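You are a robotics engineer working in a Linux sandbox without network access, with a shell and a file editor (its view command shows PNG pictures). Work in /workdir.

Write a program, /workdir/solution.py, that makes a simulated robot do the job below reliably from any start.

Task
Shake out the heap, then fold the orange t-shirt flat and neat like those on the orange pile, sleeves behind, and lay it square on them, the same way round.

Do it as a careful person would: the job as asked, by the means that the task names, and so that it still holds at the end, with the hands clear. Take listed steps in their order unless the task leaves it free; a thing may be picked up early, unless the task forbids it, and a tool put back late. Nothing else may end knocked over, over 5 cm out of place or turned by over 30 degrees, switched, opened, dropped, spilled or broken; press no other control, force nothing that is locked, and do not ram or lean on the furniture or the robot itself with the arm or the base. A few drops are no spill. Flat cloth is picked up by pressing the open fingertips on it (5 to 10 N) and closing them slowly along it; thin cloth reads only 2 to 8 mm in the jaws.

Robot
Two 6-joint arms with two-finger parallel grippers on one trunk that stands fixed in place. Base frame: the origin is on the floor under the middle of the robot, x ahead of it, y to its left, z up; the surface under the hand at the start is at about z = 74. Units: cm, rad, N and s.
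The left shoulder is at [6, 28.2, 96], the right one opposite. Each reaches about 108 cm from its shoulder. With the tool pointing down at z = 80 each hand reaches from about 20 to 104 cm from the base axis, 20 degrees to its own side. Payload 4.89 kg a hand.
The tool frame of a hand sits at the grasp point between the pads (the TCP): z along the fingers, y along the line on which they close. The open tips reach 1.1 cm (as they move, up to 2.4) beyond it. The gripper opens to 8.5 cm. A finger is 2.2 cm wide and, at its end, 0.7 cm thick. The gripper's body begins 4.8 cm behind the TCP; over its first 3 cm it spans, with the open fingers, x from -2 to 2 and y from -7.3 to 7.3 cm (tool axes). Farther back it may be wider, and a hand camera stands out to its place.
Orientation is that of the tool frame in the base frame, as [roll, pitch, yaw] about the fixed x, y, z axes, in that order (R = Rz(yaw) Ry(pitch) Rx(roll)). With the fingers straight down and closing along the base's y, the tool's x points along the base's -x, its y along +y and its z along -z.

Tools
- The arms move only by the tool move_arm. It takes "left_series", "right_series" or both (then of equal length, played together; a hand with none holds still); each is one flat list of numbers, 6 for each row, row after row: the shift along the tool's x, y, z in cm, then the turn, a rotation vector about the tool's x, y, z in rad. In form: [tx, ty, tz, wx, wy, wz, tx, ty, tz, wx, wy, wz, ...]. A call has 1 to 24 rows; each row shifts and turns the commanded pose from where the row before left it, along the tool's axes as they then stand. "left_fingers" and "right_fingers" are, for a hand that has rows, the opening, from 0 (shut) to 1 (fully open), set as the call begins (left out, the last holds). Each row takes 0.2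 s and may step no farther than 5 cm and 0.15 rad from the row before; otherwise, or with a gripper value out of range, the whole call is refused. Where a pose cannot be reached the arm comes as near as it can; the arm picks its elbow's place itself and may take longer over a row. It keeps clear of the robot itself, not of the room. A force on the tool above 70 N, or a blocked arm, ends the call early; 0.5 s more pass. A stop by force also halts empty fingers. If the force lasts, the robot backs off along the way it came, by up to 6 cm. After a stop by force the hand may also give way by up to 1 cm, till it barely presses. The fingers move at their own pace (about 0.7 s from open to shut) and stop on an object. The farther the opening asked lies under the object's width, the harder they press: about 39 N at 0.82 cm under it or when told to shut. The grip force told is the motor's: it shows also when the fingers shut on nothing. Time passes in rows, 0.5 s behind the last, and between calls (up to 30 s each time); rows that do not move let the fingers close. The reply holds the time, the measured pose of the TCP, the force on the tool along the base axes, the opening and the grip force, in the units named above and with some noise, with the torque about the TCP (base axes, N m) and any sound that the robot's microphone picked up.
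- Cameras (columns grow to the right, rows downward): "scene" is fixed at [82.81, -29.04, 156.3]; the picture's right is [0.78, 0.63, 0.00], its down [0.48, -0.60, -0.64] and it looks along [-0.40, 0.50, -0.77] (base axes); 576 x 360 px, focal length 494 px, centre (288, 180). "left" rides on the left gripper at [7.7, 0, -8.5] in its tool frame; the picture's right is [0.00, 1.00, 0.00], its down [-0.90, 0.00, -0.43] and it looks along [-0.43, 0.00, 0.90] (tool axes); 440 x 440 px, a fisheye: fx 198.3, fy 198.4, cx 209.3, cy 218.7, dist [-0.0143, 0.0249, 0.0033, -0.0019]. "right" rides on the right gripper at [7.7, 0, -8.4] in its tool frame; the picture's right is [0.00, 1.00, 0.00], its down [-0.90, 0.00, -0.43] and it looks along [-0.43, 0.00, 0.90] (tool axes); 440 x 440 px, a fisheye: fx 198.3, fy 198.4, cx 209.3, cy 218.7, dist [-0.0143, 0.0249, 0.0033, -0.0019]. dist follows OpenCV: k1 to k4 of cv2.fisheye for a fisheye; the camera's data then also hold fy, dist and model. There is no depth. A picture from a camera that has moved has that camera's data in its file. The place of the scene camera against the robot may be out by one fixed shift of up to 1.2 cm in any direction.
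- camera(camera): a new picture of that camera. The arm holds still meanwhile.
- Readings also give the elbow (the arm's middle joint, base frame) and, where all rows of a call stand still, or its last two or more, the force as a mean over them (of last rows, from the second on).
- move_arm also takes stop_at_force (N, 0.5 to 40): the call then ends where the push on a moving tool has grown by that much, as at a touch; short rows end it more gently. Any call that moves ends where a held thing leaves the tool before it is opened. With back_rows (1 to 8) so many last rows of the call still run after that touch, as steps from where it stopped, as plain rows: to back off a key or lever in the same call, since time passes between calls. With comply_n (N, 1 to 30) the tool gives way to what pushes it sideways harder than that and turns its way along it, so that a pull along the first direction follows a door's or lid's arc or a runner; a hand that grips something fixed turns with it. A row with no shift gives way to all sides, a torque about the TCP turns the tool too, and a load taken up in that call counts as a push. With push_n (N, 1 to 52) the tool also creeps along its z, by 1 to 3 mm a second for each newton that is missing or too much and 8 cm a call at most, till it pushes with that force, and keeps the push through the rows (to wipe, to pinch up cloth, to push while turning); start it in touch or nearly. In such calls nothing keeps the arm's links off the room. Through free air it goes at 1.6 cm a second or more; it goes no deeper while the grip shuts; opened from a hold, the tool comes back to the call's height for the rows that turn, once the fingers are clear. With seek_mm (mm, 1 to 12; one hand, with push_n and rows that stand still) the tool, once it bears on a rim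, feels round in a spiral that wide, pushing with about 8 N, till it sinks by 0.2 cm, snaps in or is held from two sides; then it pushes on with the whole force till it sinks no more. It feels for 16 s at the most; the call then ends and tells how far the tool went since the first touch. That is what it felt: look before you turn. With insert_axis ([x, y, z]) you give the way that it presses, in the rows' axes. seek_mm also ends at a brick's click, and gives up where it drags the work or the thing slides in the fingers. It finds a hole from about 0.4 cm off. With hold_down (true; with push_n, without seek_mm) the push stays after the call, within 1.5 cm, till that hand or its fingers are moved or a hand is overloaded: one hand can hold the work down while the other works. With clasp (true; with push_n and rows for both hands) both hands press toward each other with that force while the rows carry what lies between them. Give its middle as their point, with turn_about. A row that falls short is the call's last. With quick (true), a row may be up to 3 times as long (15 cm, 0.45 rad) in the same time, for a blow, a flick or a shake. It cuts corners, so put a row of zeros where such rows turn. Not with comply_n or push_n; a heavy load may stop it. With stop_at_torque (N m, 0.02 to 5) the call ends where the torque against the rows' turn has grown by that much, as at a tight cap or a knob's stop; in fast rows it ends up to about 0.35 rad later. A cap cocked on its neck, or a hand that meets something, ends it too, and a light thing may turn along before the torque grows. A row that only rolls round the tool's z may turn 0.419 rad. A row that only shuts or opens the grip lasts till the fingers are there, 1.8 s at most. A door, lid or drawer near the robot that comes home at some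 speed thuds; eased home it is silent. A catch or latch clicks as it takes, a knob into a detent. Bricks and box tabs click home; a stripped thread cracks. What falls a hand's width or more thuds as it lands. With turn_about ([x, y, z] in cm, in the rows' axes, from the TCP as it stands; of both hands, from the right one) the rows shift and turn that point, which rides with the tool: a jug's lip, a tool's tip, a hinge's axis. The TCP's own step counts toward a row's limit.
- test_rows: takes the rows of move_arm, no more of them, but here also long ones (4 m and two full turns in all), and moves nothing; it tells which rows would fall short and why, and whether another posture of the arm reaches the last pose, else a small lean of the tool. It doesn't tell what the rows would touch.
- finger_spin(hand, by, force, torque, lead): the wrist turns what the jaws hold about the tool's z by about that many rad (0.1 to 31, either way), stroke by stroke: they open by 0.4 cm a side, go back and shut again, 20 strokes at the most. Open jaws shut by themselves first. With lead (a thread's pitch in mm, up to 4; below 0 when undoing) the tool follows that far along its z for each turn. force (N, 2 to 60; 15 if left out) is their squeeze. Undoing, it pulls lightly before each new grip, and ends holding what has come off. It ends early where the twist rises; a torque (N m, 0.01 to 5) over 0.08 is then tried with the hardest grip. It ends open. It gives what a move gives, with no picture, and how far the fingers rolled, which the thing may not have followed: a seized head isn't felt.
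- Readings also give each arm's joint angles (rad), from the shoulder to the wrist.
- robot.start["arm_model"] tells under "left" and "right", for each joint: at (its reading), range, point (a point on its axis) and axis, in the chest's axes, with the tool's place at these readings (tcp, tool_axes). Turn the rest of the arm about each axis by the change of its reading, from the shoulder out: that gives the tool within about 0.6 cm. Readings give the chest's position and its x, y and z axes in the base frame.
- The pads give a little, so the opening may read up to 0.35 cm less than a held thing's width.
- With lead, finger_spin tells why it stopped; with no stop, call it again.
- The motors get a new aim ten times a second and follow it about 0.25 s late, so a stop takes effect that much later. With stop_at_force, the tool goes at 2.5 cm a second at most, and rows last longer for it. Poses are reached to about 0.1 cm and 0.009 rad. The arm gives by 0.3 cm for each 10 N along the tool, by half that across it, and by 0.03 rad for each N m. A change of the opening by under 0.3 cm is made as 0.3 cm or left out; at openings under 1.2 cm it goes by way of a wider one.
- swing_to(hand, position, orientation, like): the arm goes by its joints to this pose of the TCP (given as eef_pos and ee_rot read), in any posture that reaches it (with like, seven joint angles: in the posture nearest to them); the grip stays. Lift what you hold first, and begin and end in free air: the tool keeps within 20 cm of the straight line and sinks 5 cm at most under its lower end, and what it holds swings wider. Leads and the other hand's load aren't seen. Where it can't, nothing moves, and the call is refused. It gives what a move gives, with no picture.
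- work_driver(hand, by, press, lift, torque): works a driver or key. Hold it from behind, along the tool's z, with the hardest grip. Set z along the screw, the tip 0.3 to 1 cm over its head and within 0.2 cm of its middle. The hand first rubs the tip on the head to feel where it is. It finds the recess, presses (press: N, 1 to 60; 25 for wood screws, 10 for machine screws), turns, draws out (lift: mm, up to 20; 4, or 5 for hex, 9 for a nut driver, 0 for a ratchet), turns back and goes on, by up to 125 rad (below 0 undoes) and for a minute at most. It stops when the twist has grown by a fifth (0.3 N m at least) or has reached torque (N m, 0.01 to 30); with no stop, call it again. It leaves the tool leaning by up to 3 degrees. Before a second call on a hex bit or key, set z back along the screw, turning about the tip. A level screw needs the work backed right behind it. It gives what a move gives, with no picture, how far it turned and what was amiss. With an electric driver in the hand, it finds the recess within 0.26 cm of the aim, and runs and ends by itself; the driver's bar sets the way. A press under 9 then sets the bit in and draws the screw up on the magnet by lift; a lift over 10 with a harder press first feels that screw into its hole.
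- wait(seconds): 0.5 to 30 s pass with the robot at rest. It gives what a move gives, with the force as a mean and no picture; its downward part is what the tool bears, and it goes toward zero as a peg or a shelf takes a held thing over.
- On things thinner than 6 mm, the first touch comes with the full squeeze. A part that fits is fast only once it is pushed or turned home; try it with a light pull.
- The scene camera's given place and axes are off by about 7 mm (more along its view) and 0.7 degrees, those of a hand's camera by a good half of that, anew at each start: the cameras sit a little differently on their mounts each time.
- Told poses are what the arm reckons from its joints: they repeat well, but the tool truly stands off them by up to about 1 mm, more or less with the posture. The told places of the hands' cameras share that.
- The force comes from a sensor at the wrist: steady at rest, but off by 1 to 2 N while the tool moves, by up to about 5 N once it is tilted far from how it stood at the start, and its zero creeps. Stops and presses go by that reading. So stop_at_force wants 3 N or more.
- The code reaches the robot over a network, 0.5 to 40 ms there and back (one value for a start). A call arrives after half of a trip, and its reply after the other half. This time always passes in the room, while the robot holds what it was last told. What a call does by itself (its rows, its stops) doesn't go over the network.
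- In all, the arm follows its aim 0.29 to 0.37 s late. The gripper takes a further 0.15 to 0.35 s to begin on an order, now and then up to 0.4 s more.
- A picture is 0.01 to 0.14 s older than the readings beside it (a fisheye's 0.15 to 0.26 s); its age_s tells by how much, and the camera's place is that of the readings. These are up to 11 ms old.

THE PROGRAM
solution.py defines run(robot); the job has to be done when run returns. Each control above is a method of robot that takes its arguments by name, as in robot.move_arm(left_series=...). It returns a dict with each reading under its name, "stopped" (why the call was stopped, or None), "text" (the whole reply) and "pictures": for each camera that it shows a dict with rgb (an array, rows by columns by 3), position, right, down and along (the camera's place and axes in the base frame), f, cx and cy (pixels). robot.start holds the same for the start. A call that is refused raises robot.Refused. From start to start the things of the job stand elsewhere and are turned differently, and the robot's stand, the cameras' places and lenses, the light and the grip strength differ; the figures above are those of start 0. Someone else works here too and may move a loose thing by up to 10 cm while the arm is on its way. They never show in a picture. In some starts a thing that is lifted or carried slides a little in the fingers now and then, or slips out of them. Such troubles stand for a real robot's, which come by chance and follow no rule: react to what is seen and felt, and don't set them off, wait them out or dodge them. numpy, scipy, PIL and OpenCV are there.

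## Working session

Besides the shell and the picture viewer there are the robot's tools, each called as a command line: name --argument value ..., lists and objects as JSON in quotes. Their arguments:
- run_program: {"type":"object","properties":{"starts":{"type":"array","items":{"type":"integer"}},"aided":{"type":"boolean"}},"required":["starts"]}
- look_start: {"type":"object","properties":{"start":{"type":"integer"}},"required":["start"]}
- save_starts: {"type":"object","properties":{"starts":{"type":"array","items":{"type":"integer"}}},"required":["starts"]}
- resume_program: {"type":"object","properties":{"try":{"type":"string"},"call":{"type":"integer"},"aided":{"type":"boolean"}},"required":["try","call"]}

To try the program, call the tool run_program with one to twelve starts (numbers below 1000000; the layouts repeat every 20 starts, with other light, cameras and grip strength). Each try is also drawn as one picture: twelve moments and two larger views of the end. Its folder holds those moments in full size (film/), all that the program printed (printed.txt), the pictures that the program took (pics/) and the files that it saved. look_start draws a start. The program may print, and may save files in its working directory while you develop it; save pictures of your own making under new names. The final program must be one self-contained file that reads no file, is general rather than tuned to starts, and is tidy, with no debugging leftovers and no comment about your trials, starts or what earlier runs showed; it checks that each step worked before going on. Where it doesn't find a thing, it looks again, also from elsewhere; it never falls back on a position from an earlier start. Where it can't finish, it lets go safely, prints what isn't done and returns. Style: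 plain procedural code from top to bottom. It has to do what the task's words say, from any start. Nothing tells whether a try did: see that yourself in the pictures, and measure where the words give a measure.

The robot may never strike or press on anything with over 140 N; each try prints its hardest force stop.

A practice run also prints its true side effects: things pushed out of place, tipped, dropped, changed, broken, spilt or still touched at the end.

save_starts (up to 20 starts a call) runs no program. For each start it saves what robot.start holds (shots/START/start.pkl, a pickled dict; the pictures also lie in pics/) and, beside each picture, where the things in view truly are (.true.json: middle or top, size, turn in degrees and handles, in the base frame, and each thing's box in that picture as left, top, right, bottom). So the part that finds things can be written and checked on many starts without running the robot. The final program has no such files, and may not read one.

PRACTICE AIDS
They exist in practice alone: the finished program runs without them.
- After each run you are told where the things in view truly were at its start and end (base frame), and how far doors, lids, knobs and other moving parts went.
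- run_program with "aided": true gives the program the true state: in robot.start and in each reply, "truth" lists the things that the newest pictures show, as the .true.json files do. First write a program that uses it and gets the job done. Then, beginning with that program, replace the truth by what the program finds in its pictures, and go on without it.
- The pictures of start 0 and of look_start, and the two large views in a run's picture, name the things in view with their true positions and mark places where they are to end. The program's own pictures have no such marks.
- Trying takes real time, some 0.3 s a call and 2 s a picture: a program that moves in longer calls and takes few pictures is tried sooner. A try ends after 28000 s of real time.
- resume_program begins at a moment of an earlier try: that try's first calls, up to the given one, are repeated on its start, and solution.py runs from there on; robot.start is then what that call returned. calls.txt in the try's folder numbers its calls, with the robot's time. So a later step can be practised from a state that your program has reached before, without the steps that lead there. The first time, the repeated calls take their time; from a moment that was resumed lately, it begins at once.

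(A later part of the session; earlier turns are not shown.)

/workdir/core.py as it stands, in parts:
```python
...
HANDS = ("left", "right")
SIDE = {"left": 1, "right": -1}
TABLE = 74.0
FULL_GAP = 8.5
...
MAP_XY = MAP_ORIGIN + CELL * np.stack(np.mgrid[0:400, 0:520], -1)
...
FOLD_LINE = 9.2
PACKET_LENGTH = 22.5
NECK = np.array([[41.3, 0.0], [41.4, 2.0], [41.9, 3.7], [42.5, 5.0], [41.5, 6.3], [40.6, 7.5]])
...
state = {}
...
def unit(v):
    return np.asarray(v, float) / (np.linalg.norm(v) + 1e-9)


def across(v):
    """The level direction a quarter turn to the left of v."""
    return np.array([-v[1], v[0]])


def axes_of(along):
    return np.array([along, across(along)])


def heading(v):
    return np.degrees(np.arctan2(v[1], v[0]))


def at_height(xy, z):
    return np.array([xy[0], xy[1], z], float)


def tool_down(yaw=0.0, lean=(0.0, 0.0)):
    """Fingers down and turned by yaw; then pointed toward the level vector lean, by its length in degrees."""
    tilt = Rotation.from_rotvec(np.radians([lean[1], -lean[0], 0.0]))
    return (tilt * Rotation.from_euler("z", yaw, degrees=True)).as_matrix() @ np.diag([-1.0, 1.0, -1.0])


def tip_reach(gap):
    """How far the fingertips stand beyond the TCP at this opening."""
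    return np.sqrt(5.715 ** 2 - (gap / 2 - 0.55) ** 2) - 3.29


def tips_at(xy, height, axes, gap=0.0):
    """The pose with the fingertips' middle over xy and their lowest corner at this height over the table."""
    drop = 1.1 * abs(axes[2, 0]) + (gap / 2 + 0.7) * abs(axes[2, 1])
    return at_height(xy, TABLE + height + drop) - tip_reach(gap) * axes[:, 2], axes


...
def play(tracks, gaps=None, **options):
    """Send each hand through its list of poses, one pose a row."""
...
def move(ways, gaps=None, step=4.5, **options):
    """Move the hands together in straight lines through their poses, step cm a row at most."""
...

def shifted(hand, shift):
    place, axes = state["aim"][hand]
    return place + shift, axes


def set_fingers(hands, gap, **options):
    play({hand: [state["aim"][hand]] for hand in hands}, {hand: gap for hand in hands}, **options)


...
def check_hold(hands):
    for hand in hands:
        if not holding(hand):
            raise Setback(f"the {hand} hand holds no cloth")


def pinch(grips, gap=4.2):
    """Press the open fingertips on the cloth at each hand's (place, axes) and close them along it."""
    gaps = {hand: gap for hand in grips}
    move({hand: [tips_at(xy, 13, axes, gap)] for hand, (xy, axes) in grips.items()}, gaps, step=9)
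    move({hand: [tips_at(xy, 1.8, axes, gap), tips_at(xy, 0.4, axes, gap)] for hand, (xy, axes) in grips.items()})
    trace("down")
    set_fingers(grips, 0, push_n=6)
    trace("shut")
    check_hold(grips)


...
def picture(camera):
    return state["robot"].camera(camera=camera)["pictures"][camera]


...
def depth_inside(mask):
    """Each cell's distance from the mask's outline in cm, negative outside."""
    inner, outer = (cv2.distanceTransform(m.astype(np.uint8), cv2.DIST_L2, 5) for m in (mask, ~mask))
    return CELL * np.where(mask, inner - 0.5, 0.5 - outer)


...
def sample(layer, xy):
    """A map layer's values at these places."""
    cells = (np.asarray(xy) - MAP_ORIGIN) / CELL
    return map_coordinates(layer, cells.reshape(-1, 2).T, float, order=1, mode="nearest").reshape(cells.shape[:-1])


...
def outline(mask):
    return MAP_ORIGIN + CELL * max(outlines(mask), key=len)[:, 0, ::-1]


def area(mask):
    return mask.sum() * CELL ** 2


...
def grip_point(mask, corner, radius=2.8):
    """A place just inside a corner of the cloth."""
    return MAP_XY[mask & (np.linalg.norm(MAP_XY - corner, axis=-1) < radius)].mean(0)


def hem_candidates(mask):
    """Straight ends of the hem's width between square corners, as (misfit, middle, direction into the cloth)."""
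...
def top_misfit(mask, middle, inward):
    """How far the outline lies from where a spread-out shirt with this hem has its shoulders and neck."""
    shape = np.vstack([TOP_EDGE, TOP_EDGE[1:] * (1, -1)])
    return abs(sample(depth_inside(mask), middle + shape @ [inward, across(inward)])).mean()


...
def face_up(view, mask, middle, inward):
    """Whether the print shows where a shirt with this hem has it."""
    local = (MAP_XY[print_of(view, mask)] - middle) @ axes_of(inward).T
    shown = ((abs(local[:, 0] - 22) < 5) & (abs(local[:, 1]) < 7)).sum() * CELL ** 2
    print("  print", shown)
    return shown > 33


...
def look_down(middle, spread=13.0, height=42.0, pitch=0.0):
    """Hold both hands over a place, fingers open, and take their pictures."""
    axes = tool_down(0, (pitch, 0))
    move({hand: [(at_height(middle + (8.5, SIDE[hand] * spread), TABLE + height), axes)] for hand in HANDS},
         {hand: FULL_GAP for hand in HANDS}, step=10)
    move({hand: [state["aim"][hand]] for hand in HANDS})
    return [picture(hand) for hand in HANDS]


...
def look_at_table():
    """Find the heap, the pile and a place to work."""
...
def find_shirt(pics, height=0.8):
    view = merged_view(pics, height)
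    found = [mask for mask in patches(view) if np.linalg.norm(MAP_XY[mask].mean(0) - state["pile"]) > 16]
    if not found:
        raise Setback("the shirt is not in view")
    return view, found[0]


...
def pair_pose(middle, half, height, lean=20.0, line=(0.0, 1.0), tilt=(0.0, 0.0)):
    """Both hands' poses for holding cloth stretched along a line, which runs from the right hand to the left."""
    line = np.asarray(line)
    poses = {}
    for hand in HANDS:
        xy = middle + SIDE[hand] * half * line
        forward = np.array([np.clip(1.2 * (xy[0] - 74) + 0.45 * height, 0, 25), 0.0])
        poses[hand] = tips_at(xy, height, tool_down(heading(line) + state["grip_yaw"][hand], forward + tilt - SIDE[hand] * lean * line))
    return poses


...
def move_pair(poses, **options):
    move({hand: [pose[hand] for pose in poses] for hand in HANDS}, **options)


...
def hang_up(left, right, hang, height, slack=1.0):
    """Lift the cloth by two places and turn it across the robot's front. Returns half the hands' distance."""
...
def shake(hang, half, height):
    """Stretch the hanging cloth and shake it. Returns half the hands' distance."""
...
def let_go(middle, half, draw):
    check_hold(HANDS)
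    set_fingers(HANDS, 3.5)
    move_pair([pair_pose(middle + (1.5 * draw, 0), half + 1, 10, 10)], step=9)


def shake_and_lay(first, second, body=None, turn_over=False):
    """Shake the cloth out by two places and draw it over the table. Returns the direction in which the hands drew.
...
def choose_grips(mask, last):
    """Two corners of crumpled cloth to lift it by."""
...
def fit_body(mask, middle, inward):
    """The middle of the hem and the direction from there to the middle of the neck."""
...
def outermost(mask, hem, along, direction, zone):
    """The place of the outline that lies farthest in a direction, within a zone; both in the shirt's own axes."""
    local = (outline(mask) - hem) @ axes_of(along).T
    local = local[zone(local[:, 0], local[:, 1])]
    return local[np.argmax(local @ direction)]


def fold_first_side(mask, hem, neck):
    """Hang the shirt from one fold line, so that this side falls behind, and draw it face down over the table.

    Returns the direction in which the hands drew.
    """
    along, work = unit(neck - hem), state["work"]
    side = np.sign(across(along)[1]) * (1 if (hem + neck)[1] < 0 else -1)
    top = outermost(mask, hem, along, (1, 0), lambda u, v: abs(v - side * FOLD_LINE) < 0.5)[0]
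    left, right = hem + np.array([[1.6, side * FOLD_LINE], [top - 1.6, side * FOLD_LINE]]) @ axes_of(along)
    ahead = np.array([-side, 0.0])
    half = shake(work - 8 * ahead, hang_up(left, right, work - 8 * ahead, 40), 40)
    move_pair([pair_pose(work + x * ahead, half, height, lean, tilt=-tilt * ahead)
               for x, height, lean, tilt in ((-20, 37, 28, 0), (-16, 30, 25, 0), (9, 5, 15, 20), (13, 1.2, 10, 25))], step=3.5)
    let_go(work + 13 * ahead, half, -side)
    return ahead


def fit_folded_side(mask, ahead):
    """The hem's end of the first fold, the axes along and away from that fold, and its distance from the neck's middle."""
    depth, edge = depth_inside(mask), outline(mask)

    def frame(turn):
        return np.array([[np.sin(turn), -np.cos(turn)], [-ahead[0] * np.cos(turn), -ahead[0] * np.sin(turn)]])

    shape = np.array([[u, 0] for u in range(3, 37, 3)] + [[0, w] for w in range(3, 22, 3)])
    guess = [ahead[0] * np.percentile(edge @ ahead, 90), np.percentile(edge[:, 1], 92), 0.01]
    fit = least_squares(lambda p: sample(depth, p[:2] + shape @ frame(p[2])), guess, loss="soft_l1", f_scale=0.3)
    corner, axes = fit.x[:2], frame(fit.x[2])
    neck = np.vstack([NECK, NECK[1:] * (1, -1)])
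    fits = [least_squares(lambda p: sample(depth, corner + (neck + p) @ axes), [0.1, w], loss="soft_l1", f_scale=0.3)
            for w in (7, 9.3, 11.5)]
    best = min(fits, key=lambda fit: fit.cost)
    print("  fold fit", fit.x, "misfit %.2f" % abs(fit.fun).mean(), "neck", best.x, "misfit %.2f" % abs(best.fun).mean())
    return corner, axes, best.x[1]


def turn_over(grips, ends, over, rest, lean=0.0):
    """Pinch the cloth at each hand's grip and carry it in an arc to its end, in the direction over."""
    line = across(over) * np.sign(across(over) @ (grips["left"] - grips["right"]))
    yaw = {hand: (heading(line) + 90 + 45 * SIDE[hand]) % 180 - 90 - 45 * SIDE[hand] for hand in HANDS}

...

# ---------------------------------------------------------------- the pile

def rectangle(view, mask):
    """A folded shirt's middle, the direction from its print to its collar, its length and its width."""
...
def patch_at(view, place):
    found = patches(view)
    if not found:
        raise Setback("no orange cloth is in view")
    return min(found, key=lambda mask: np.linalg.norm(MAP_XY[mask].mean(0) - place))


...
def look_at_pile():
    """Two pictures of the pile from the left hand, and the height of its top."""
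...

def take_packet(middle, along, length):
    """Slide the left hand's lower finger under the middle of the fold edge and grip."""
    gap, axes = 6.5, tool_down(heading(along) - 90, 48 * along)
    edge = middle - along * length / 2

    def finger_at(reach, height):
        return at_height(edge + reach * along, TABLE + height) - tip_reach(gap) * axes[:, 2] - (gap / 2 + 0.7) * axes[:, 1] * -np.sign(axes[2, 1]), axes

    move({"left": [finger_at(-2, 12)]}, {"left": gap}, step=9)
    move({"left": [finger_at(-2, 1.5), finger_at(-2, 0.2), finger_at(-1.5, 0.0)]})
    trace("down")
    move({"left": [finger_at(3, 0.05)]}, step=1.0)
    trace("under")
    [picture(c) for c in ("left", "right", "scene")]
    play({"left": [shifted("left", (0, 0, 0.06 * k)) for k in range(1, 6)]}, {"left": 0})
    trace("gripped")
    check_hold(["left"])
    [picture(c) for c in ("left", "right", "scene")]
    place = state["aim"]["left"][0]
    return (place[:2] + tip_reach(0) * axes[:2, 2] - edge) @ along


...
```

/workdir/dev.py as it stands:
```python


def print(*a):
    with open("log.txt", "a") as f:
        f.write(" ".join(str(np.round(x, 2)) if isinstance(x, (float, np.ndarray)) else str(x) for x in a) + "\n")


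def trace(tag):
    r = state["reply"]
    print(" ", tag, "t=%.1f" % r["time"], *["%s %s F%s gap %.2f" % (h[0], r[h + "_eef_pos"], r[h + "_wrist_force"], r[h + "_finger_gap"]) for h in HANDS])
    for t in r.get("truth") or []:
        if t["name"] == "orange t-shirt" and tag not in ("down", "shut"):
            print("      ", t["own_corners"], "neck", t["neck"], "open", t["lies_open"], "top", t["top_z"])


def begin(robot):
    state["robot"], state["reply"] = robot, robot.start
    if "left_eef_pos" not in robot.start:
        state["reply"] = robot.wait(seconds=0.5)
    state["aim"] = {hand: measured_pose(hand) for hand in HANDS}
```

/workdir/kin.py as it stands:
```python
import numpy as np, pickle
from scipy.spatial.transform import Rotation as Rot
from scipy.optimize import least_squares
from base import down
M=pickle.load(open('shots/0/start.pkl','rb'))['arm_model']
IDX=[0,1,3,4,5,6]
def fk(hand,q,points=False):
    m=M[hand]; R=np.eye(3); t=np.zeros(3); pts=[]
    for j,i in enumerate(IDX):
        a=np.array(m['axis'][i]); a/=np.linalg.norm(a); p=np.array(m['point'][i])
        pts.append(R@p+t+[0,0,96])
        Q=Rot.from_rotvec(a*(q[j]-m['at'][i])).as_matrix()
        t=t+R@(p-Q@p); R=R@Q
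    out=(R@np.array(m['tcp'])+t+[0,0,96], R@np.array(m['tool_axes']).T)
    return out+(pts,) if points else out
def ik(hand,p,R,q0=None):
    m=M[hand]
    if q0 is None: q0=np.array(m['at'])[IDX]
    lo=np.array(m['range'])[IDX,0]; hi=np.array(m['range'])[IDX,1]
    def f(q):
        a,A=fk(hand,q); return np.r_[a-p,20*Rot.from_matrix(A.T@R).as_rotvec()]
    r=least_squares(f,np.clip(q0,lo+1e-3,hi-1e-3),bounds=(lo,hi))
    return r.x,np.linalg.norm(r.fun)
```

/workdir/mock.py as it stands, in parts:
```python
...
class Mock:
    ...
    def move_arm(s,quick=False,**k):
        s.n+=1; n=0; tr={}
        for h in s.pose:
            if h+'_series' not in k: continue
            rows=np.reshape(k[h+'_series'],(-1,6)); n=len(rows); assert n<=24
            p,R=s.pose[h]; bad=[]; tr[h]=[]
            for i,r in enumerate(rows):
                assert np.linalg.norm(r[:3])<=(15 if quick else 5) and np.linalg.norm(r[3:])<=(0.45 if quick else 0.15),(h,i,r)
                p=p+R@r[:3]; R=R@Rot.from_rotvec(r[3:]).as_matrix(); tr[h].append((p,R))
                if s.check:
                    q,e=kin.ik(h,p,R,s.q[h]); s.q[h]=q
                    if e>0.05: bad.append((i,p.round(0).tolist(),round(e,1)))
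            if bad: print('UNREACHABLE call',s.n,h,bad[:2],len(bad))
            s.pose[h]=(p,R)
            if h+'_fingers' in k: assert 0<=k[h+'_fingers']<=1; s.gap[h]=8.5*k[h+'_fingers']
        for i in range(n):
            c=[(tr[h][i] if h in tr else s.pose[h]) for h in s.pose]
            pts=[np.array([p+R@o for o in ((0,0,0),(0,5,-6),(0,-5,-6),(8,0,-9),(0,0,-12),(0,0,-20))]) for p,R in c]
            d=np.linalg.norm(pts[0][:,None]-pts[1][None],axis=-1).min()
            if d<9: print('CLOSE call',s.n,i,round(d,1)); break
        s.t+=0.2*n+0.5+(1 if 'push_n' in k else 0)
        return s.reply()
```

```bash
cd /workdir && python3 - <<'E'
s=open('core.py').read()
a=s.index('def fold_first_side'); b=s.index('# ---------------------------------------------------------------- the pile')
s=s[:a]+'''def fold_first_side(mask, hem, neck):
    """Hang the shirt from one fold line, so that this side falls behind, and draw it face down over the table."""
    along, work = unit(neck - hem), state["work"]
    top = outermost(mask, hem, along, (1, 0), lambda u, v: abs(v - FOLD_LINE) < 0.5)[0]
    left, right = hem + np.array([[1.6, FOLD_LINE], [top - 1.6, FOLD_LINE]]) @ axes_of(along)
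    half = shake(work + (6, 0), hang_up(left, right, work + (6, 0), 40), 40)
    move_pair([pair_pose(work + (x, 0), half, height, lean, tilt=(tilt, 0))
               for x, height, lean, tilt in ((19, 37, 28, 0), (15, 30, 25, 0), (-10, 5, 15, 20), (-14, 1.2, 10, 25))], step=3.5)
    let_go(work - (14, 0), half, -1)


def fit_folded_side(mask):
    """The hem's end of the first fold, the axes along and away from that fold, and its distance from the neck's middle."""
    depth, edge = depth_inside(mask), outline(mask)

    def frame(turn):
        return axes_of((np.sin(turn), -np.cos(turn)))

    shape = np.array([[u, 0] for u in range(3, 37, 3)] + [[0, w] for w in range(3, 22, 3)])
    guess = [np.percentile(edge[:, 0], 10), np.percentile(edge[:, 1], 92), 0.01]
    fit = least_squares(lambda p: sample(depth, p[:2] + shape @ frame(p[2])), guess, loss="soft_l1", f_scale=0.3)
    corner, axes = fit.x[:2], frame(fit.x[2])
    neck = np.vstack([NECK, NECK[1:] * (1, -1)])
    fits = [least_squares(lambda p: sample(depth, corner + (neck + p) @ axes), [0.1, w], loss="soft_l1", f_scale=0.3)
            for w in (7, 9.3, 11.5)]
    best = min(fits, key=lambda fit: fit.cost)
    print("  fold fit", fit.x, "misfit %.2f" % abs(fit.fun).mean(), "neck", best.x, "misfit %.2f" % abs(best.fun).mean())
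    return corner, axes, best.x[1]


def turn_over(grips, ends, over, rest, leans=None):
    """Pinch the cloth at each hand's grip and carry it in an arc to its end, in the direction over."""
    yaw = {hand: (heading(over) + 45 * SIDE[hand]) % 180 - 90 - 45 * SIDE[hand] for hand in HANDS}

    def axes(hand, part):
        return tool_down(yaw[hand], -30 * part * over + (leans[hand] if leans else 0))

    pinch({hand: (grips[hand], axes(hand, 0)) for hand in HANDS}, 3.6)
    ways = {}
    for hand in HANDS:
        span = ends[hand] - grips[hand]
        ways[hand] = [tips_at(grips[hand] + span * (1 - np.cos(np.pi * part)) / 2,
                              0.4 + (rest[hand] - 0.4) * part + 0.3 * np.linalg.norm(span) * np.sin(np.pi * part), axes(hand, part))
                      for part in np.linspace(0, 1, 13)[1:]]
    move(ways, step=3.5)
    check_hold(HANDS)
    trace("over")
    [picture(c) for c in ("right", "scene")]
    set_fingers(HANDS, 3.0)
    move({hand: [shifted(hand, (*1.5 * over, 3)), tips_at(ends[hand] + 2 * over, 13, axes(hand, 0.3))] for hand in HANDS})


def fold_second_side(mask):
    """Turn the other side over onto the back, by its hem corner and its sleeve."""
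    corner, axes, neck = fit_folded_side(mask)
    width = np.clip(2 * neck, 18.2, 19.6)
    local = (outline(mask) - corner) @ axes.T
    hem_edge = np.percentile(local[local[:, 0] < 6, 1], 90)
    tip = local[np.argmax(local @ (0.5, 1))]
    sleeve = (grip_point(mask, corner + tip @ axes, 3.2) - corner) @ axes.T
    places = {"left": np.array([1.8, hem_edge - 1.0]), "right": sleeve}
    print("  width", width, "hem", places["left"], "tip", tip, "sleeve", sleeve)
    slack = {"left": 0.4, "right": 2.0}
    turn_over({hand: corner + place @ axes for hand, place in places.items()},
              {hand: corner + (place[0], 2 * width + 4.0 - slack[hand] - place[1]) @ axes for hand, place in places.items()},
              -axes[1], {"left": 2.0, "right": 3.0})


def fold_in_half(mask):
    """Turn the hem over onto the collar."""
    middle, size, turn = cv2.minAreaRect(outline(mask).astype(np.float32))
    along = axes_of((np.cos(np.radians(turn)), np.sin(np.radians(turn))))[np.argmax(size)]
    along *= -np.sign(along[1])
    axes = axes_of(along)
    local = (outline(mask) - middle) @ axes.T
    top, hem = local[:, 0].max(), np.median(local[(local[:, 0] < 0) & (abs(local[:, 1]) < 6), 0])
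    low, high = np.percentile(local[local[:, 0] < hem + 5, 1], [8, 92])
    chest = np.percentile(local[abs(local[:, 0] - top + 9) < 4, 1], [10, 90])
    print("  strip", size, "hem", hem, low, high, "top", top, "chest", chest)
    start, half = hem + 1.3, (high - low) / 2 - 2.2
    end = 2 * (top - PACKET_LENGTH) - start - 2.5
    far = {hand: SIDE[hand] * (1 if middle[1] > 7 else -1) for hand in HANDS}
    turn_over({hand: middle + (start, (low + high) / 2 + far[hand] * half) @ axes for hand in HANDS},
              {hand: middle + (end, chest.mean() + far[hand] * half) @ axes for hand in HANDS}, along,
              {"left": 3.5, "right": 3.5}, {hand: (10 - 15 * far[hand]) * axes[1] for hand in HANDS})
    return along


def measure_packet(mask, along):
    """The middle of the packet's fold edge, the direction from there to its collar, its length and its width."""
    depth, edge = depth_inside(mask), outline(mask)
    guess = [np.mean(np.percentile(edge @ across(along), [10, 90])), np.percentile(edge @ along, 5), 0.01, 9.2]

    def frame(turn):
        return axes_of((np.cos(turn), np.sin(turn))) @ axes_of(along)

    def misfit(p):
        shape = np.array([[0, v] for v in np.linspace(-7, 7, 8)] + [[u, s * p[3]] for u in range(2, 19, 2) for s in (-1, 1)])
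        return sample(depth, p[0] * across(along) + p[1] * along + shape @ frame(p[2]))

    fit = least_squares(misfit, guess, loss="soft_l1", f_scale=0.3)
    start, axes = fit.x[0] * across(along) + fit.x[1] * along, frame(fit.x[2])
    local = (edge - start) @ axes.T
    print("  packet", start, axes[0], "length %.1f width %.1f misfit %.2f out %.1f" % (local[:, 0].max(), 2 * fit.x[3], abs(fit.fun).mean(), abs(local[:, 1]).max() - fit.x[3]))
    return start, axes[0], local[:, 0].max(), 2 * fit.x[3]


'''+s[b:]
a=s.index('def take_packet')
s=s[:a]+'''def take_packet(edge, along):
    """Slide the left hand's lower finger under the middle of the fold edge and grip. Returns how deep it grips."""
    gap, axes = 6.5, tool_down(heading(along) + 90, 48 * along)
    upward = axes[:, 1] * np.sign(axes[2, 1])

    def finger_at(reach, height):
        return at_height(edge + reach * along, TABLE + height) - tip_reach(gap) * axes[:, 2] + (gap / 2 + 0.7) * upward, axes

    move({"left": [finger_at(-3, 12)]}, {"left": gap}, step=9)
    move({"left": [finger_at(-3, 1.5), finger_at(-2.5, 0.2), finger_at(-1.5, 0.0)]})
    trace("down")
    move({"left": [finger_at(2.5, 0.05)]}, step=1.0)
    trace("under")
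    play({"left": [shifted("left", (0, 0, 0.06 * k)) for k in range(1, 6)]}, {"left": 0})
    trace("gripped")
    check_hold(["left"])
    [picture(c) for c in ("left", "scene")]
    return (state["aim"]["left"][0][:2] + tip_reach(0) * axes[:2, 2] - edge) @ along


def lay_on_pile(edge, along, length, pile, top):
    """Lift the packet by its fold edge, carry it to the pile and draw it onto it, collar up."""
    centre, ahead, depth, _ = pile
    grip = take_packet(edge, along)
    print("  grip", grip)
    move({"left": [tips_at(edge + (grip + reach) * along, height, tool_down(heading(along) + 90, pitch * along))
                   for reach, height, pitch in ((3, 12, 30), (8, 20, 10), (8, 28, 0))]}, step=3)
    check_hold(["left"])
    trace("hanging")
    picture("scene")

    def over(reach, height, pitch, gap=0.0):
        """The pose with the fingertips at this reach from the place of the fold edge."""
        return tips_at(centre + (reach - length / 2) * ahead, top + height, tool_down(heading(ahead) - 90, pitch * ahead), gap)

    move({"left": [over(2, 24, 40), over(length - 3, 21, 55)]}, step=3)
    check_hold(["left"])
    trace("over")
    [picture(c) for c in ("right", "scene")]
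    move({"left": [over(length - 3, 16, 60), over(length - 8, 10, 60)]}, step=2.5)
    trace("half")
    [picture(c) for c in ("right", "scene")]
    move({"left": [over(grip + 1.5, 3.5, 58), over(grip - 0.8, 0.5, 55, 4.2)]}, step=2.5)
    trace("laid")
    [picture(c) for c in ("right", "scene")]
    check_hold(["left"])
    set_fingers(["left"], 4.2)
    move({"left": [over(-2, 0.8, 55, 4.2), over(-5, 12, 35)]}, step=3.5)
'''
open('core.py','w').write(s)
E
cat > m3.py <<'E'


def spread_out(pics):
    last = None
    for attempt in range(5):
        view, mask = find_shirt(pics)
        hems = hem_candidates(mask)
        print("LOOK area %.0f" % area(mask), [round(float(h[0]), 2) for h in hems[:3]])
        trace("look")
        try:
            if hems and hems[0][0] < 1.3:
                _, middle, inward, p, q = hems[0]
                face = face_up(view, mask, middle, inward)
                top = top_misfit(mask, middle, inward)
                print("HEM", middle, inward, face, top)
                if top < 1.5 and face and abs(inward[0]) > 0.9:
                    return mask, *fit_body(mask, middle, inward)
                last = shake_and_lay(grip_point(mask, p), grip_point(mask, q), inward, not face)
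            else:
                p, q = choose_grips(mask, last)
                print("GRIPS", p, q)
                last = shake_and_lay(grip_point(mask, p), grip_point(mask, q))
        except Setback as e:
            print("SETBACK", e)
            set_fingers(HANDS, 4)
            move({h: [shifted(h, (0, 0, 8))] for h in HANDS})
            last = None
        pics = look_down(state["work"])


def run(robot):
    begin(robot)
    pics = look_at_table()
    work = state["work"]
    print("pile", state["pile"], "work", work)
    fold_first_side(*spread_out(pics))
    view, mask = find_shirt(look_down(work, height=38))
    trace("side1")
    fold_second_side(mask)
    view, mask = find_shirt(look_down(work - (5, 0), height=36), 1.2)
    trace("side2")
    along = fold_in_half(mask)
    view, mask = find_shirt(look_down(work - (5, 10), height=32), 2.5)
    packet = measure_packet(mask, along)
    trace("packet")
    move({"right": [(at_height(state["pile"] - (25, 52), 92), tool_down(90, (10, 50)))]}, step=10)
    pv, top = look_at_pile()
    pile = rectangle(pv, patch_at(pv, state["pile"]))
    print("PILE", *pile, top)
    lay_on_pile(*packet[:3], pile, top + 0.8)
    pv, top = look_at_pile()
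    print("DONE", *rectangle(pv, patch_at(pv, state["pile"])), top)
    trace("end")
E
cat core.py dev.py m3.py > solution.py
cat > t3.py <<'E'
import solution as S, numpy as np, builtins
from mock import Mock
from devlib import loadpic
S.trace=lambda t:0; S.print=lambda *a:0
def poly(P):
    import cv2
    m=np.zeros(S.MAP_XY.shape[:2],np.uint8); cv2.fillPoly(m,[((np.array(P)-S.MAP_ORIGIN)/S.CELL)[:,::-1].round().astype(np.int32)],1); return m>0
for work,d,(c,yaw) in (((55,8),1,((85.9,42.6),0)),((58,-2),-1,((89.6,36.8),-12)),((59,14),1,((93.3,50),10)),((59,6),-1,((93,38),-10))):
    r=Mock(['runs/011_start0/pics/006_left.png'],15); S.begin(r); S.state['pile']=np.array(c); S.state['work']=work=np.array(work,float)
    S.picture=lambda c:0
    print(work,d)
    S.look_down(work)
    al=np.array([d,0.]); hem=work-d*np.array([23,0.])
    half=[(0,15.7),(26,15.7),(26,19),(33,24),(39,12),(42.5,5),(41.3,0)]
    shirt=np.array(half+[(u,-v) for u,v in half[::-1]])
    r.taut=20.5
    S.fold_first_side(poly(hem+shirt@S.axes_of(al)),hem,hem+41.3*al); print(' side1',r.n)
    S.look_down(work,height=38)
    s2=shirt.copy(); s2[:,1]=np.maximum(s2[:,1],-9.2)
    S.fold_second_side(poly(work+(-6,21)+s2@S.axes_of((0,-1.)))); print(' side2',r.n)
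    S.look_down(work-(5,0),height=36)
    s2[:,1]=np.minimum(s2[:,1],9.2)
    S.fold_in_half(poly(work+(-6,21)+s2@S.axes_of((0,-1.)))); print(' half',r.n)
    S.look_down(work-(5,10),height=32)
    S.move({"right": [(S.at_height(S.state["pile"] - (25, 52), 92), S.tool_down(90, (10, 50)))]}, step=10)
    S.lay_on_pile(work+(-6,1),np.array([0,-1.]),22.5,(np.array(c),np.array([np.cos(np.radians(yaw)),np.sin(np.radians(yaw))]),22.9,18.9),4.2)
    print(' t',r.t)
E
python3 t3.py
```

```text
[55.  8.] 1
UNREACHABLE call 3 right [(4, [71.0, 17.0, 89.0], np.float64(0.2))] 1
UNREACHABLE call 6 right [(2, [72.0, 16.0, 88.0], np.float64(0.1))] 1
 side1 12
 side2 20
CLOSE call 23 2 7.2
 half 28
CLOSE call 29 0 6.4
 t 67.50000000000001
[58. -2.] -1
UNREACHABLE call 3 left [(4, [79.0, -11.0, 89.0], np.float64(0.3))] 1
 side1 12
 side2 20
CLOSE call 23 2 7.2
 half 28
CLOSE call 29 0 7.5
CLOSE call 36 7 8.6
 t 68.40000000000002
[59. 14.] 1
UNREACHABLE call 3 right [(2, [72.0, 14.0, 100.0], np.float64(0.4)), (3, [74.0, 19.0, 95.0], np.float64(2.1))] 3
UNREACHABLE call 4 right [(0, [75.0, 23.0, 86.0], np.float64(3.6)), (1, [75.0, 23.0, 82.0], np.float64(3.3))] 4
UNREACHABLE call 5 right [(0, [75.0, 23.0, 77.0], np.float64(3.0))] 1
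UNREACHABLE call 6 right [(0, [75.0, 23.0, 80.0], np.float64(2.8)), (1, [76.0, 22.0, 84.0], np.float64(3.0))] 6
 side1 12
 side2 20
CLOSE call 23 2 7.2
 half 28
CLOSE call 29 0 6.4
 t 68.00000000000001
[59.  6.] -1
 side1 12
 side2 20
CLOSE call 23 2 7.2
 half 28
CLOSE call 29 0 7.6
 t 68.20000000000002
```

```bash
cd /workdir && python3 - <<'E'
s=open('core.py').read()
s=s.replace('''        forward = np.array([np.clip(1.2 * (xy[0] - 74) + 0.45 * height, 0, 25), 0.0])''','''        strain = max(1.2 * (xy[0] - 74), 2.5 * (np.linalg.norm(xy - (6, 28.2 * SIDE[hand])) - 77))
        forward = np.array([np.clip(strain + 0.45 * height, 0, 28), 0.0])''')
open('core.py','w').write(s)
m=open('mock.py').read()
m=m.replace("print('CLOSE call',s.n,i,round(d,1)); break","print('CLOSE call',s.n,i,n,round(d,1),c[0][0].round(),c[1][0].round(),np.unravel_index(np.linalg.norm(pts[0][:,None]-pts[1][None],axis=-1).argmin(),(6,6))); break")
open('mock.py','w').write(m)
E
cat core.py dev.py m3.py > solution.py; python3 t3.py
```

```text
[55.  8.] 1
 side1 12
 side2 20
CLOSE call 23 2 5 7.2 [57. 25. 98.] [48. 15. 98.] (np.int64(3), np.int64(1))
 half 28
CLOSE call 29 0 3 6.4 [57. -3. 95.] [ 47. -11.  95.] (np.int64(3), np.int64(1))
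 t 67.50000000000001
[58. -2.] -1
 side1 12
 side2 20
CLOSE call 23 2 5 7.2 [51. 15. 98.] [60.  5. 98.] (np.int64(2), np.int64(3))
 half 28
CLOSE call 29 0 4 7.5 [ 48. -14.  94.] [ 60. -21.  94.] (np.int64(2), np.int64(3))
CLOSE call 36 7 11 8.6 [ 52. -14.  96.] [ 65. -15.  92.] (np.int64(0), np.int64(1))
 t 68.40000000000002
[59. 14.] 1
 side1 12
 side2 20
CLOSE call 23 2 5 7.2 [61. 31. 98.] [52. 21. 98.] (np.int64(3), np.int64(1))
 half 28
CLOSE call 29 0 3 6.4 [61.  3. 95.] [51. -5. 95.] (np.int64(3), np.int64(1))
 t 68.20000000000002
[59.  6.] -1
 side1 12
 side2 20
CLOSE call 23 2 5 7.2 [52. 23. 98.] [61. 13. 98.] (np.int64(2), np.int64(3))
 half 28
CLOSE call 29 0 4 7.5 [49. -6. 94.] [ 61. -13.  94.] (np.int64(2), np.int64(3))
 t 68.20000000000002
```

```bash
cd /workdir && python3 - <<'E'
s=open('core.py').read()
s=s.replace('''def shifted(hand, shift):''','''def travel(poses, gaps=None):
    """Take both hands through free air to their poses, keeping them apart on the way."""
    ways = {hand: [] for hand in HANDS}
    for pair in (state["aim"], poses):
        apart = pair["left"][0] - pair["right"][0]
        room = 26 - np.linalg.norm(apart[:2])
        if room > 2:
            for hand in HANDS:
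                ways[hand].append((pair[hand][0] + SIDE[hand] * room / 2 * at_height(unit(apart[:2]), 0) + (0, 0, 3), pair[hand][1]))
    move({hand: ways[hand] + [poses[hand]] for hand in HANDS}, gaps, step=9)


def shifted(hand, shift):''')
s=s.replace('''    move({hand: [tips_at(xy, 13, axes, gap)] for hand, (xy, axes) in grips.items()}, gaps, step=9)''','''    travel({hand: tips_at(xy, 12, axes, gap) for hand, (xy, axes) in grips.items()}, gaps)''')
s=s.replace('''    move({hand: [(at_height(middle + (8.5, SIDE[hand] * spread), TABLE + height), axes)] for hand in HANDS},
         {hand: FULL_GAP for hand in HANDS}, step=10)''','''    travel({hand: (at_height(middle + (8.5, SIDE[hand] * spread), TABLE + height), axes) for hand in HANDS},
           {hand: FULL_GAP for hand in HANDS})''')
open('core.py','w').write(s)
for f in ('m3.py','t3.py'):
    m=open(f).read()
    m=m.replace('''at_height(state["pile"] - (25, 52), 92), tool_down(90, (10, 50))''','''np.array([78.0, -10, 94]), tool_down(90, (10, 50))''').replace('''S.at_height(S.state["pile"] - (25, 52), 92), S.tool_down(90, (10, 50))''','''np.array([78.0, -10, 94]), S.tool_down(90, (10, 50))''')
    open(f,'w').write(m)
E
cat core.py dev.py m3.py > solution.py; python3 t3.py
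```

```text
[55.  8.] 1
 side1 12
 side2 20
 half 28
 t 68.10000000000002
[58. -2.] -1
 side1 12
 side2 20
 half 28
 t 69.00000000000001
[59. 14.] 1
 side1 12
 side2 20
 half 28
 t 69.00000000000003
[59.  6.] -1
 side1 12
 side2 20
UNREACHABLE call 23 right [(4, [66.0, 26.0, 91.0], np.float64(0.9))] 1
 half 28
 t 68.60000000000002
```

```bash
cd /workdir && python3 - <<'E'
s=open('core.py').read()
s=s.replace('''    along, work = unit(neck - hem), state["work"]
    top =''','''    along, work = unit(neck - hem), fold_place()
    top =''')
s=s.replace('''def fold_first_side(''','''def fold_place():
    return np.array([54.0, state["work"][1]])


def fold_first_side(''')
open('core.py','w').write(s)
m=open('m3.py').read().replace('work = state["work"]\n    print("pile", state["pile"], "work", work)','work = fold_place()\n    print("pile", state["pile"], "work", state["work"])'); open('m3.py','w').write(m)
m=open('t3.py').read().replace("print(' side1',r.n)","print(' side1',r.n); work=S.fold_place()"); open('t3.py','w').write(m)
E
cat core.py dev.py m3.py > solution.py; python3 t3.py | grep -v "side\|half"
```

```text
[55.  8.] 1
 t 68.80000000000003
[58. -2.] -1
 t 69.20000000000002
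[59. 14.] 1
UNREACHABLE call 10 left [(19, [39.0, 34.0, 78.0], np.float64(1.4))] 1
UNREACHABLE call 11 left [(0, [39.0, 34.0, 78.0], np.float64(1.4))] 1
 t 69.40000000000002
[59.  6.] -1
 t 69.00000000000001
```

run_program --starts '[0,3,4,11,13,16]' --aided true

```text
start 0: the program crashed; ended at 76 s after 46 calls; force stops 0; side effects: te shirt is still touched; picture: runs/020_start0/film.png
truly, at the start (base frame, cm): orange t-shirt middle [54.8, 1.5, 77.6], its own corners (two of the hem, then the upper outer ends) [[48.8, 1.3, 74.4], [54.5, 1.8, 74.3], [58.2, -7.8, 74.3], [50.5, 8.6, 74.3]], the middle of its top edge [63.2, 0.1, 74.4], 19% lying open; clamp board middle [58.5, -33.5, 76.9], turned -90.0 degrees; blue clamp bar middle [74.7, -33.5, 74.7], turned -90.0 degrees; black knob nut middle [63.0, -52.7, 74.8], turned 90.0 degrees; yellow napkin middle [57.4, 45.8, 76.1], its own corners [[53.3, 51.2, 74.0], [49.5, 39.9, 75.0], [55.0, 38.0, 74.1], [69.3, 56.1, 74.1]], 26% lying open; round blue block middle [55.0, -53.5, 74.8], turned 90.0 degrees; black knob nut middle [69.5, -52.7, 74.8], turned 90.0 degrees; shallow wooden tray middle [89.2, -34.4, 76.2], turned -94.0 degrees; folded orange t-shirt middle [85.9, 42.6, 77.1], turned -90.0 degrees
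truly, at the end (base frame, cm): orange t-shirt middle [51.2, 5.8, 75.2], its own corners (two of the hem, then the upper outer ends) [[47.1, 28.7, 74.9], [64.4, 27.7, 74.5], [66.2, -2.8, 74.3], [55.0, -5.3, 75.3]], the middle of its top edge [48.0, -14.3, 74.8], 65% lying open; yellow napkin middle [57.4, 45.8, 76.1], its own corners [[53.3, 51.2, 74.0], [49.5, 39.9, 75.0], [55.0, 38.0, 74.1], [69.3, 56.1, 74.1]], 26% lying open; clamp board middle [58.5, -33.5, 76.9], turned -90.0 degrees; blue clamp bar middle [74.7, -33.5, 74.7], turned -90.0 degrees; round blue block middle [55.0, -53.5, 74.8], turned 90.0 degrees
Traceback (most recent call last):
  File "solution.py", line 778, in run
    fold_first_side(*spread_out(pics))
    ~~~~~~~~~~~~~~~^^^^^^^^^^^^^^^^^^^
  File "solution.py", line 528, in fold_first_side
    move_pair([pair_pose(work + (x, 0), half, height, lean, tilt=(tilt, 0))
    ~~~~~~~~~^^^^^^^^^^^^^^^^^^^^^^^^^^^^^^^^^^^^^^^^^^^^^^^^^^^^^^^^^^^^^^
  File "solution.py", line 409, in move_pair
    move({hand: [pose[hand] for pose in poses] for hand in HANDS}, **options)
    ~~~~^^^^^^^^^^^^^^^^^^^^^^^^^^^^^^^^^^^^^^^^^^^^^^^^^^^^^^^^^^^^^^^^^^^^^
  File "solution.py", line 137, in move
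    play({hand: [(row[:3], tool_down(row[3], row[4:])) for start, end, count in zip(stop, stop[1:], counts)
    ~~~~^^^^^^^^^^^^^^^^^^^^^^^^^^^^^^^^^^^^^^^^^^^^^^^^^^^^^^^^^^^^^^^^^^^^^^^^^^^^^^^^^^^^^^^^^^^^^^^^^^^
  File "solution.py", line 116, in play
    raise Setback(f"a move ended early ({stopped or 'out of reach'})")
<run_path>.Setback: a move ended early (out of reach)

start 3: the program crashed; ended at 79 s after 47 calls; force stops 0; side effects: te shirt is still touched; picture: runs/020_start3/film.png
truly, at the start (base frame, cm): orange t-shirt middle [59.1, 5.5, 77.6], its own corners (two of the hem, then the upper outer ends) [[65.2, 5.7, 74.4], [59.5, 5.2, 74.3], [55.8, 14.8, 74.3], [63.5, -1.6, 74.3]], the middle of its top edge [50.8, 6.9, 74.2], 19% lying open; yellow napkin middle [62.4, 50.8, 76.1], its own corners [[58.3, 56.2, 74.0], [54.5, 44.9, 75.0], [60.0, 43.0, 74.1], [74.3, 61.1, 74.1]], 26% lying open; clamp board middle [63.5, -28.5, 76.9], turned -90.0 degrees; blue clamp bar middle [79.7, -28.5, 74.7], turned -90.0 degrees
truly, at the end (base frame, cm): orange t-shirt middle [51.4, 11.4, 75.1], its own corners (two of the hem, then the upper outer ends) [[46.3, 33.9, 76.5], [62.0, 33.6, 74.4], [71.1, 1.3, 74.3], [54.4, 0.9, 75.7]], the middle of its top edge [48.8, -8.0, 74.2], 67% lying open; yellow napkin middle [62.4, 50.8, 76.1], its own corners [[58.3, 56.2, 74.0], [54.5, 44.9, 75.0], [60.0, 43.0, 74.1], [74.3, 61.1, 74.1]], 26% lying open; clamp board middle [63.5, -28.5, 76.9], turned -90.0 degrees; blue clamp bar middle [79.7, -28.5, 74.7], turned -90.0 degrees
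Traceback (most recent call last):
  File "solution.py", line 778, in run
    fold_first_side(*spread_out(pics))
    ~~~~~~~~~~~~~~~^^^^^^^^^^^^^^^^^^^
  File "solution.py", line 528, in fold_first_side
    move_pair([pair_pose(work + (x, 0), half, height, lean, tilt=(tilt, 0))
    ~~~~~~~~~^^^^^^^^^^^^^^^^^^^^^^^^^^^^^^^^^^^^^^^^^^^^^^^^^^^^^^^^^^^^^^
  File "solution.py", line 409, in move_pair
    move({hand: [pose[hand] for pose in poses] for hand in HANDS}, **options)
    ~~~~^^^^^^^^^^^^^^^^^^^^^^^^^^^^^^^^^^^^^^^^^^^^^^^^^^^^^^^^^^^^^^^^^^^^^
  File "solution.py", line 137, in move
    play({hand: [(row[:3], tool_down(row[3], row[4:])) for start, end, count in zip(stop, stop[1:], counts)
    ~~~~^^^^^^^^^^^^^^^^^^^^^^^^^^^^^^^^^^^^^^^^^^^^^^^^^^^^^^^^^^^^^^^^^^^^^^^^^^^^^^^^^^^^^^^^^^^^^^^^^^^
  File "solution.py", line 116, in play
    raise Setback(f"a move ended early ({stopped or 'out of reach'})")
<run_path>.Setback: a move ended early (out of reach)

start 4: the program crashed; ended at 109 s after 62 calls; force stops 0; side effects: none; picture: runs/020_start4/film.png
truly, at the start (base frame, cm): orange t-shirt middle [59.1, -4.5, 77.6], its own corners (two of the hem, then the upper outer ends) [[65.3, -4.2, 74.4], [59.5, -4.8, 74.3], [55.8, 4.8, 74.3], [63.5, -11.5, 74.3]], the middle of its top edge [50.8, -3.1, 74.2], 19% lying open; clamp board middle [63.5, -38.5, 76.9], turned -90.0 degrees; yellow napkin middle [62.4, 40.8, 76.1], its own corners [[58.3, 46.2, 74.0], [54.5, 34.9, 75.0], [60.0, 33.0, 74.1], [74.3, 51.1, 74.1]], 26% lying open
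truly, at the end (base frame, cm): orange t-shirt middle [50.8, 1.9, 74.5], its own corners (two of the hem, then the upper outer ends) [[45.5, 24.2, 75.6], [62.0, 24.4, 74.4], [71.1, -7.4, 75.0], [54.3, -9.7, 75.6]], the middle of its top edge [47.6, -17.8, 74.2], 75% lying open; yellow napkin middle [62.4, 40.8, 76.1], its own corners [[58.3, 46.2, 74.0], [54.5, 34.9, 75.0], [60.0, 33.0, 74.1], [74.3, 51.1, 74.1]], 26% lying open
Traceback (most recent call last):
  File "solution.py", line 779, in run
    view, mask = find_shirt(look_down(work, height=38))
                            ~~~~~~~~~^^^^^^^^^^^^^^^^^
  File "solution.py", line 341, in look_down
    travel({hand: (at_height(middle + (8.5, SIDE[hand] * spread), TABLE + height), axes) for hand in HANDS},
    ~~~~~~^^^^^^^^^^^^^^^^^^^^^^^^^^^^^^^^^^^^^^^^^^^^^^^^^^^^^^^^^^^^^^^^^^^^^^^^^^^^^^^^^^^^^^^^^^^^^^^^^^
  File "solution.py", line 150, in travel
    move({hand: ways[hand] + [poses[hand]] for hand in HANDS}, gaps, step=9)
    ~~~~^^^^^^^^^^^^^^^^^^^^^^^^^^^^^^^^^^^^^^^^^^^^^^^^^^^^^^^^^^^^^^^^^^^^
  File "solution.py", line 137, in move
    play({hand: [(row[:3], tool_down(row[3], row[4:])) for start, end, count in zip(stop, stop[1:], counts)
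    ~~~~^^^^^^^^^^^^^^^^^^^^^^^^^^^^^^^^^^^^^^^^^^^^^^^^^^^^^^^^^^^^^^^^^^^^^^^^^^^^^^^^^^^^^^^^^^^^^^^^^^^
  File "solution.py", line 116, in play
    raise Setback(f"a move ended early ({stopped or 'out of reach'})")
<run_path>.Setback: a move ended early (out of reach)

start 11: the program ran to its end; ended at 160 s after 110 calls; force stops 0; side effects: none; picture: runs/020_start11/film.png
truly, at the start (base frame, cm): orange t-shirt middle [59.1, -4.5, 77.6], its own corners (two of the hem, then the upper outer ends) [[65.3, -4.2, 74.4], [59.5, -4.8, 74.3], [55.8, 4.8, 74.3], [63.5, -11.5, 74.3]], the middle of its top edge [50.8, -3.1, 74.2], 19% lying open; clamp board middle [63.5, -38.5, 76.9], turned -90.0 degrees; yellow napkin middle [62.4, 40.8, 76.1], its own corners [[58.3, 46.2, 74.0], [54.5, 34.9, 75.0], [60.0, 33.0, 74.1], [74.3, 51.1, 74.1]], 26% lying open; blue clamp bar middle [79.7, -38.5, 74.7], turned -90.0 degrees; black knob nut middle [68.0, -57.7, 74.8], turned 90.0 degrees; round blue block middle [60.0, -58.5, 74.8], turned 90.0 degrees; folded orange t-shirt middle [88.5, 40.4, 77.1], turned -89.0 degrees; black knob nut middle [74.5, -57.7, 74.8], turned 90.0 degrees
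truly, at the end (base frame, cm): orange t-shirt middle [86.3, 40.2, 80.2], its own corners (two of the hem, then the upper outer ends) [[95.1, 41.9, 80.0], [89.9, 38.4, 78.3], [87.5, 43.5, 79.2], [90.7, 34.7, 81.0]], the middle of its top edge [97.2, 39.6, 80.3], 22% lying open; folded orange t-shirt middle [88.5, 40.4, 77.1], turned -89.0 degrees; folded orange t-shirt middle [89.5, 40.8, 75.0], turned -92.0 degrees; blue clamp bar middle [79.7, -38.5, 74.7], turned -90.0 degrees; yellow napkin middle [62.4, 40.8, 76.1], its own corners [[58.3, 46.2, 74.0], [54.5, 34.9, 75.0], [60.0, 33.0, 74.1], [74.3, 51.1, 74.1]], 26% lying open; clamp board middle [63.5, -38.5, 76.9], turned -90.0 degrees; shallow wooden tray middle [94.8, -38.9, 76.2], turned -89.0 degrees; cream bead middle [67.0, 77.0, 74.9], turned 90.0 degrees

start 13: the program crashed; ended at 84 s after 47 calls; force stops 0; side effects: te shirt is still touched; picture: runs/020_start13/film.png
truly, at the start (base frame, cm): orange t-shirt middle [54.1, 0.5, 77.6], its own corners (two of the hem, then the upper outer ends) [[60.2, 0.8, 74.4], [54.5, 0.2, 74.3], [50.8, 9.8, 74.3], [58.5, -6.5, 74.3]], the middle of its top edge [45.8, 1.9, 74.2], 19% lying open; clamp board middle [58.5, -33.5, 76.9], turned -90.0 degrees; blue clamp bar middle [74.7, -33.5, 74.7], turned -90.0 degrees; yellow napkin middle [57.4, 45.8, 76.1], its own corners [[53.3, 51.2, 74.0], [49.5, 39.9, 75.0], [55.0, 38.0, 74.1], [69.3, 56.1, 74.1]], 26% lying open; black knob nut middle [63.0, -52.7, 74.8], turned 90.0 degrees; black knob nut middle [69.5, -52.7, 74.8], turned 90.0 degrees; round blue block middle [55.0, -53.5, 74.8], turned 90.0 degrees; shallow wooden tray middle [89.6, -36.5, 76.2], turned -91.0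 degrees
truly, at the end (base frame, cm): orange t-shirt middle [51.4, 7.3, 75.1], its own corners (two of the hem, then the upper outer ends) [[47.3, 29.3, 76.2], [62.3, 29.9, 74.4], [71.0, -1.5, 74.3], [53.6, -4.7, 75.4]], the middle of its top edge [49.2, -11.8, 74.6], 68% lying open; yellow napkin middle [57.4, 45.8, 76.1], its own corners [[53.3, 51.2, 74.0], [49.5, 39.9, 75.0], [55.0, 38.0, 74.1], [69.3, 56.1, 74.1]], 26% lying open; clamp board middle [58.5, -33.5, 76.9], turned -90.0 degrees; blue clamp bar middle [74.7, -33.5, 74.7], turned -90.0 degrees; round blue block middle [55.0, -53.5, 74.8], turned 90.0 degrees
Traceback (most recent call last):
  File "solution.py", line 778, in run
    fold_first_side(*spread_out(pics))
    ~~~~~~~~~~~~~~~^^^^^^^^^^^^^^^^^^^
  File "solution.py", line 528, in fold_first_side
    move_pair([pair_pose(work + (x, 0), half, height, lean, tilt=(tilt, 0))
    ~~~~~~~~~^^^^^^^^^^^^^^^^^^^^^^^^^^^^^^^^^^^^^^^^^^^^^^^^^^^^^^^^^^^^^^
  File "solution.py", line 409, in move_pair
    move({hand: [pose[hand] for pose in poses] for hand in HANDS}, **options)
    ~~~~^^^^^^^^^^^^^^^^^^^^^^^^^^^^^^^^^^^^^^^^^^^^^^^^^^^^^^^^^^^^^^^^^^^^^
  File "solution.py", line 137, in move
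    play({hand: [(row[:3], tool_down(row[3], row[4:])) for start, end, count in zip(stop, stop[1:], counts)
    ~~~~^^^^^^^^^^^^^^^^^^^^^^^^^^^^^^^^^^^^^^^^^^^^^^^^^^^^^^^^^^^^^^^^^^^^^^^^^^^^^^^^^^^^^^^^^^^^^^^^^^^
  File "solution.py", line 116, in play
    raise Setback(f"a move ended early ({stopped or 'out of reach'})")
<run_path>.Setback: a move ended early (out of reach)

start 16: the program crashed; ended at 70 s after 45 calls; force stops 0; side effects: te shirt is still touched; picture: runs/020_start16/film.png
truly, at the start (base frame, cm): orange t-shirt middle [59.8, 6.5, 77.6], its own corners (two of the hem, then the upper outer ends) [[53.8, 6.3, 74.4], [59.5, 6.8, 74.3], [63.2, -2.8, 74.3], [55.5, 13.6, 74.3]], the middle of its top edge [68.2, 5.1, 74.4], 19% lying open; yellow napkin middle [62.4, 50.8, 76.1], its own corners [[58.3, 56.2, 74.0], [54.5, 44.9, 75.0], [60.0, 43.0, 74.1], [74.3, 61.1, 74.1]], 26% lying open; clamp board middle [63.5, -28.5, 76.9], turned -90.0 degrees; blue clamp bar middle [79.7, -28.5, 74.7], turned -90.0 degrees
truly, at the end (base frame, cm): orange t-shirt middle [60.5, 39.2, 90.7], its own corners (two of the hem, then the upper outer ends) [[61.3, 36.9, 114.2], [52.5, 42.2, 94.1], [58.5, 38.1, 75.1], [65.5, 52.0, 86.7]], the middle of its top edge [59.7, 32.5, 75.3], 12% lying open; yellow napkin middle [62.4, 50.8, 76.1], its own corners [[58.3, 56.2, 74.0], [54.5, 44.9, 75.0], [60.0, 43.0, 74.1], [74.3, 61.1, 74.1]], 26% lying open
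Traceback (most recent call last):
  File "solution.py", line 778, in run
    fold_first_side(*spread_out(pics))
    ~~~~~~~~~~~~~~~^^^^^^^^^^^^^^^^^^^
  File "solution.py", line 527, in fold_first_side
    half = shake(work + (6, 0), hang_up(left, right, work + (6, 0), 40), 40)
  File "solution.py", line 446, in shake
    half = stretch(hang, half, height)
  File "solution.py", line 421, in stretch
    move_pair([pair_pose(middle, half, height, 35)])
    ~~~~~~~~~^^^^^^^^^^^^^^^^^^^^^^^^^^^^^^^^^^^^^^^
  File "solution.py", line 409, in move_pair
    move({hand: [pose[hand] for pose in poses] for hand in HANDS}, **options)
    ~~~~^^^^^^^^^^^^^^^^^^^^^^^^^^^^^^^^^^^^^^^^^^^^^^^^^^^^^^^^^^^^^^^^^^^^^
  File "solution.py", line 137, in move
    play({hand: [(row[:3], tool_down(row[3], row[4:])) for start, end, count in zip(stop, stop[1:], counts)
    ~~~~^^^^^^^^^^^^^^^^^^^^^^^^^^^^^^^^^^^^^^^^^^^^^^^^^^^^^^^^^^^^^^^^^^^^^^^^^^^^^^^^^^^^^^^^^^^^^^^^^^^
  File "solution.py", line 116, in play
    raise Setback(f"a move ended early ({stopped or 'out of reach'})")
<run_path>.Setback: a move ended early (stopped in row 1 (right hand): the held thing left the tool; the commanded pose is now the measured one)
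```

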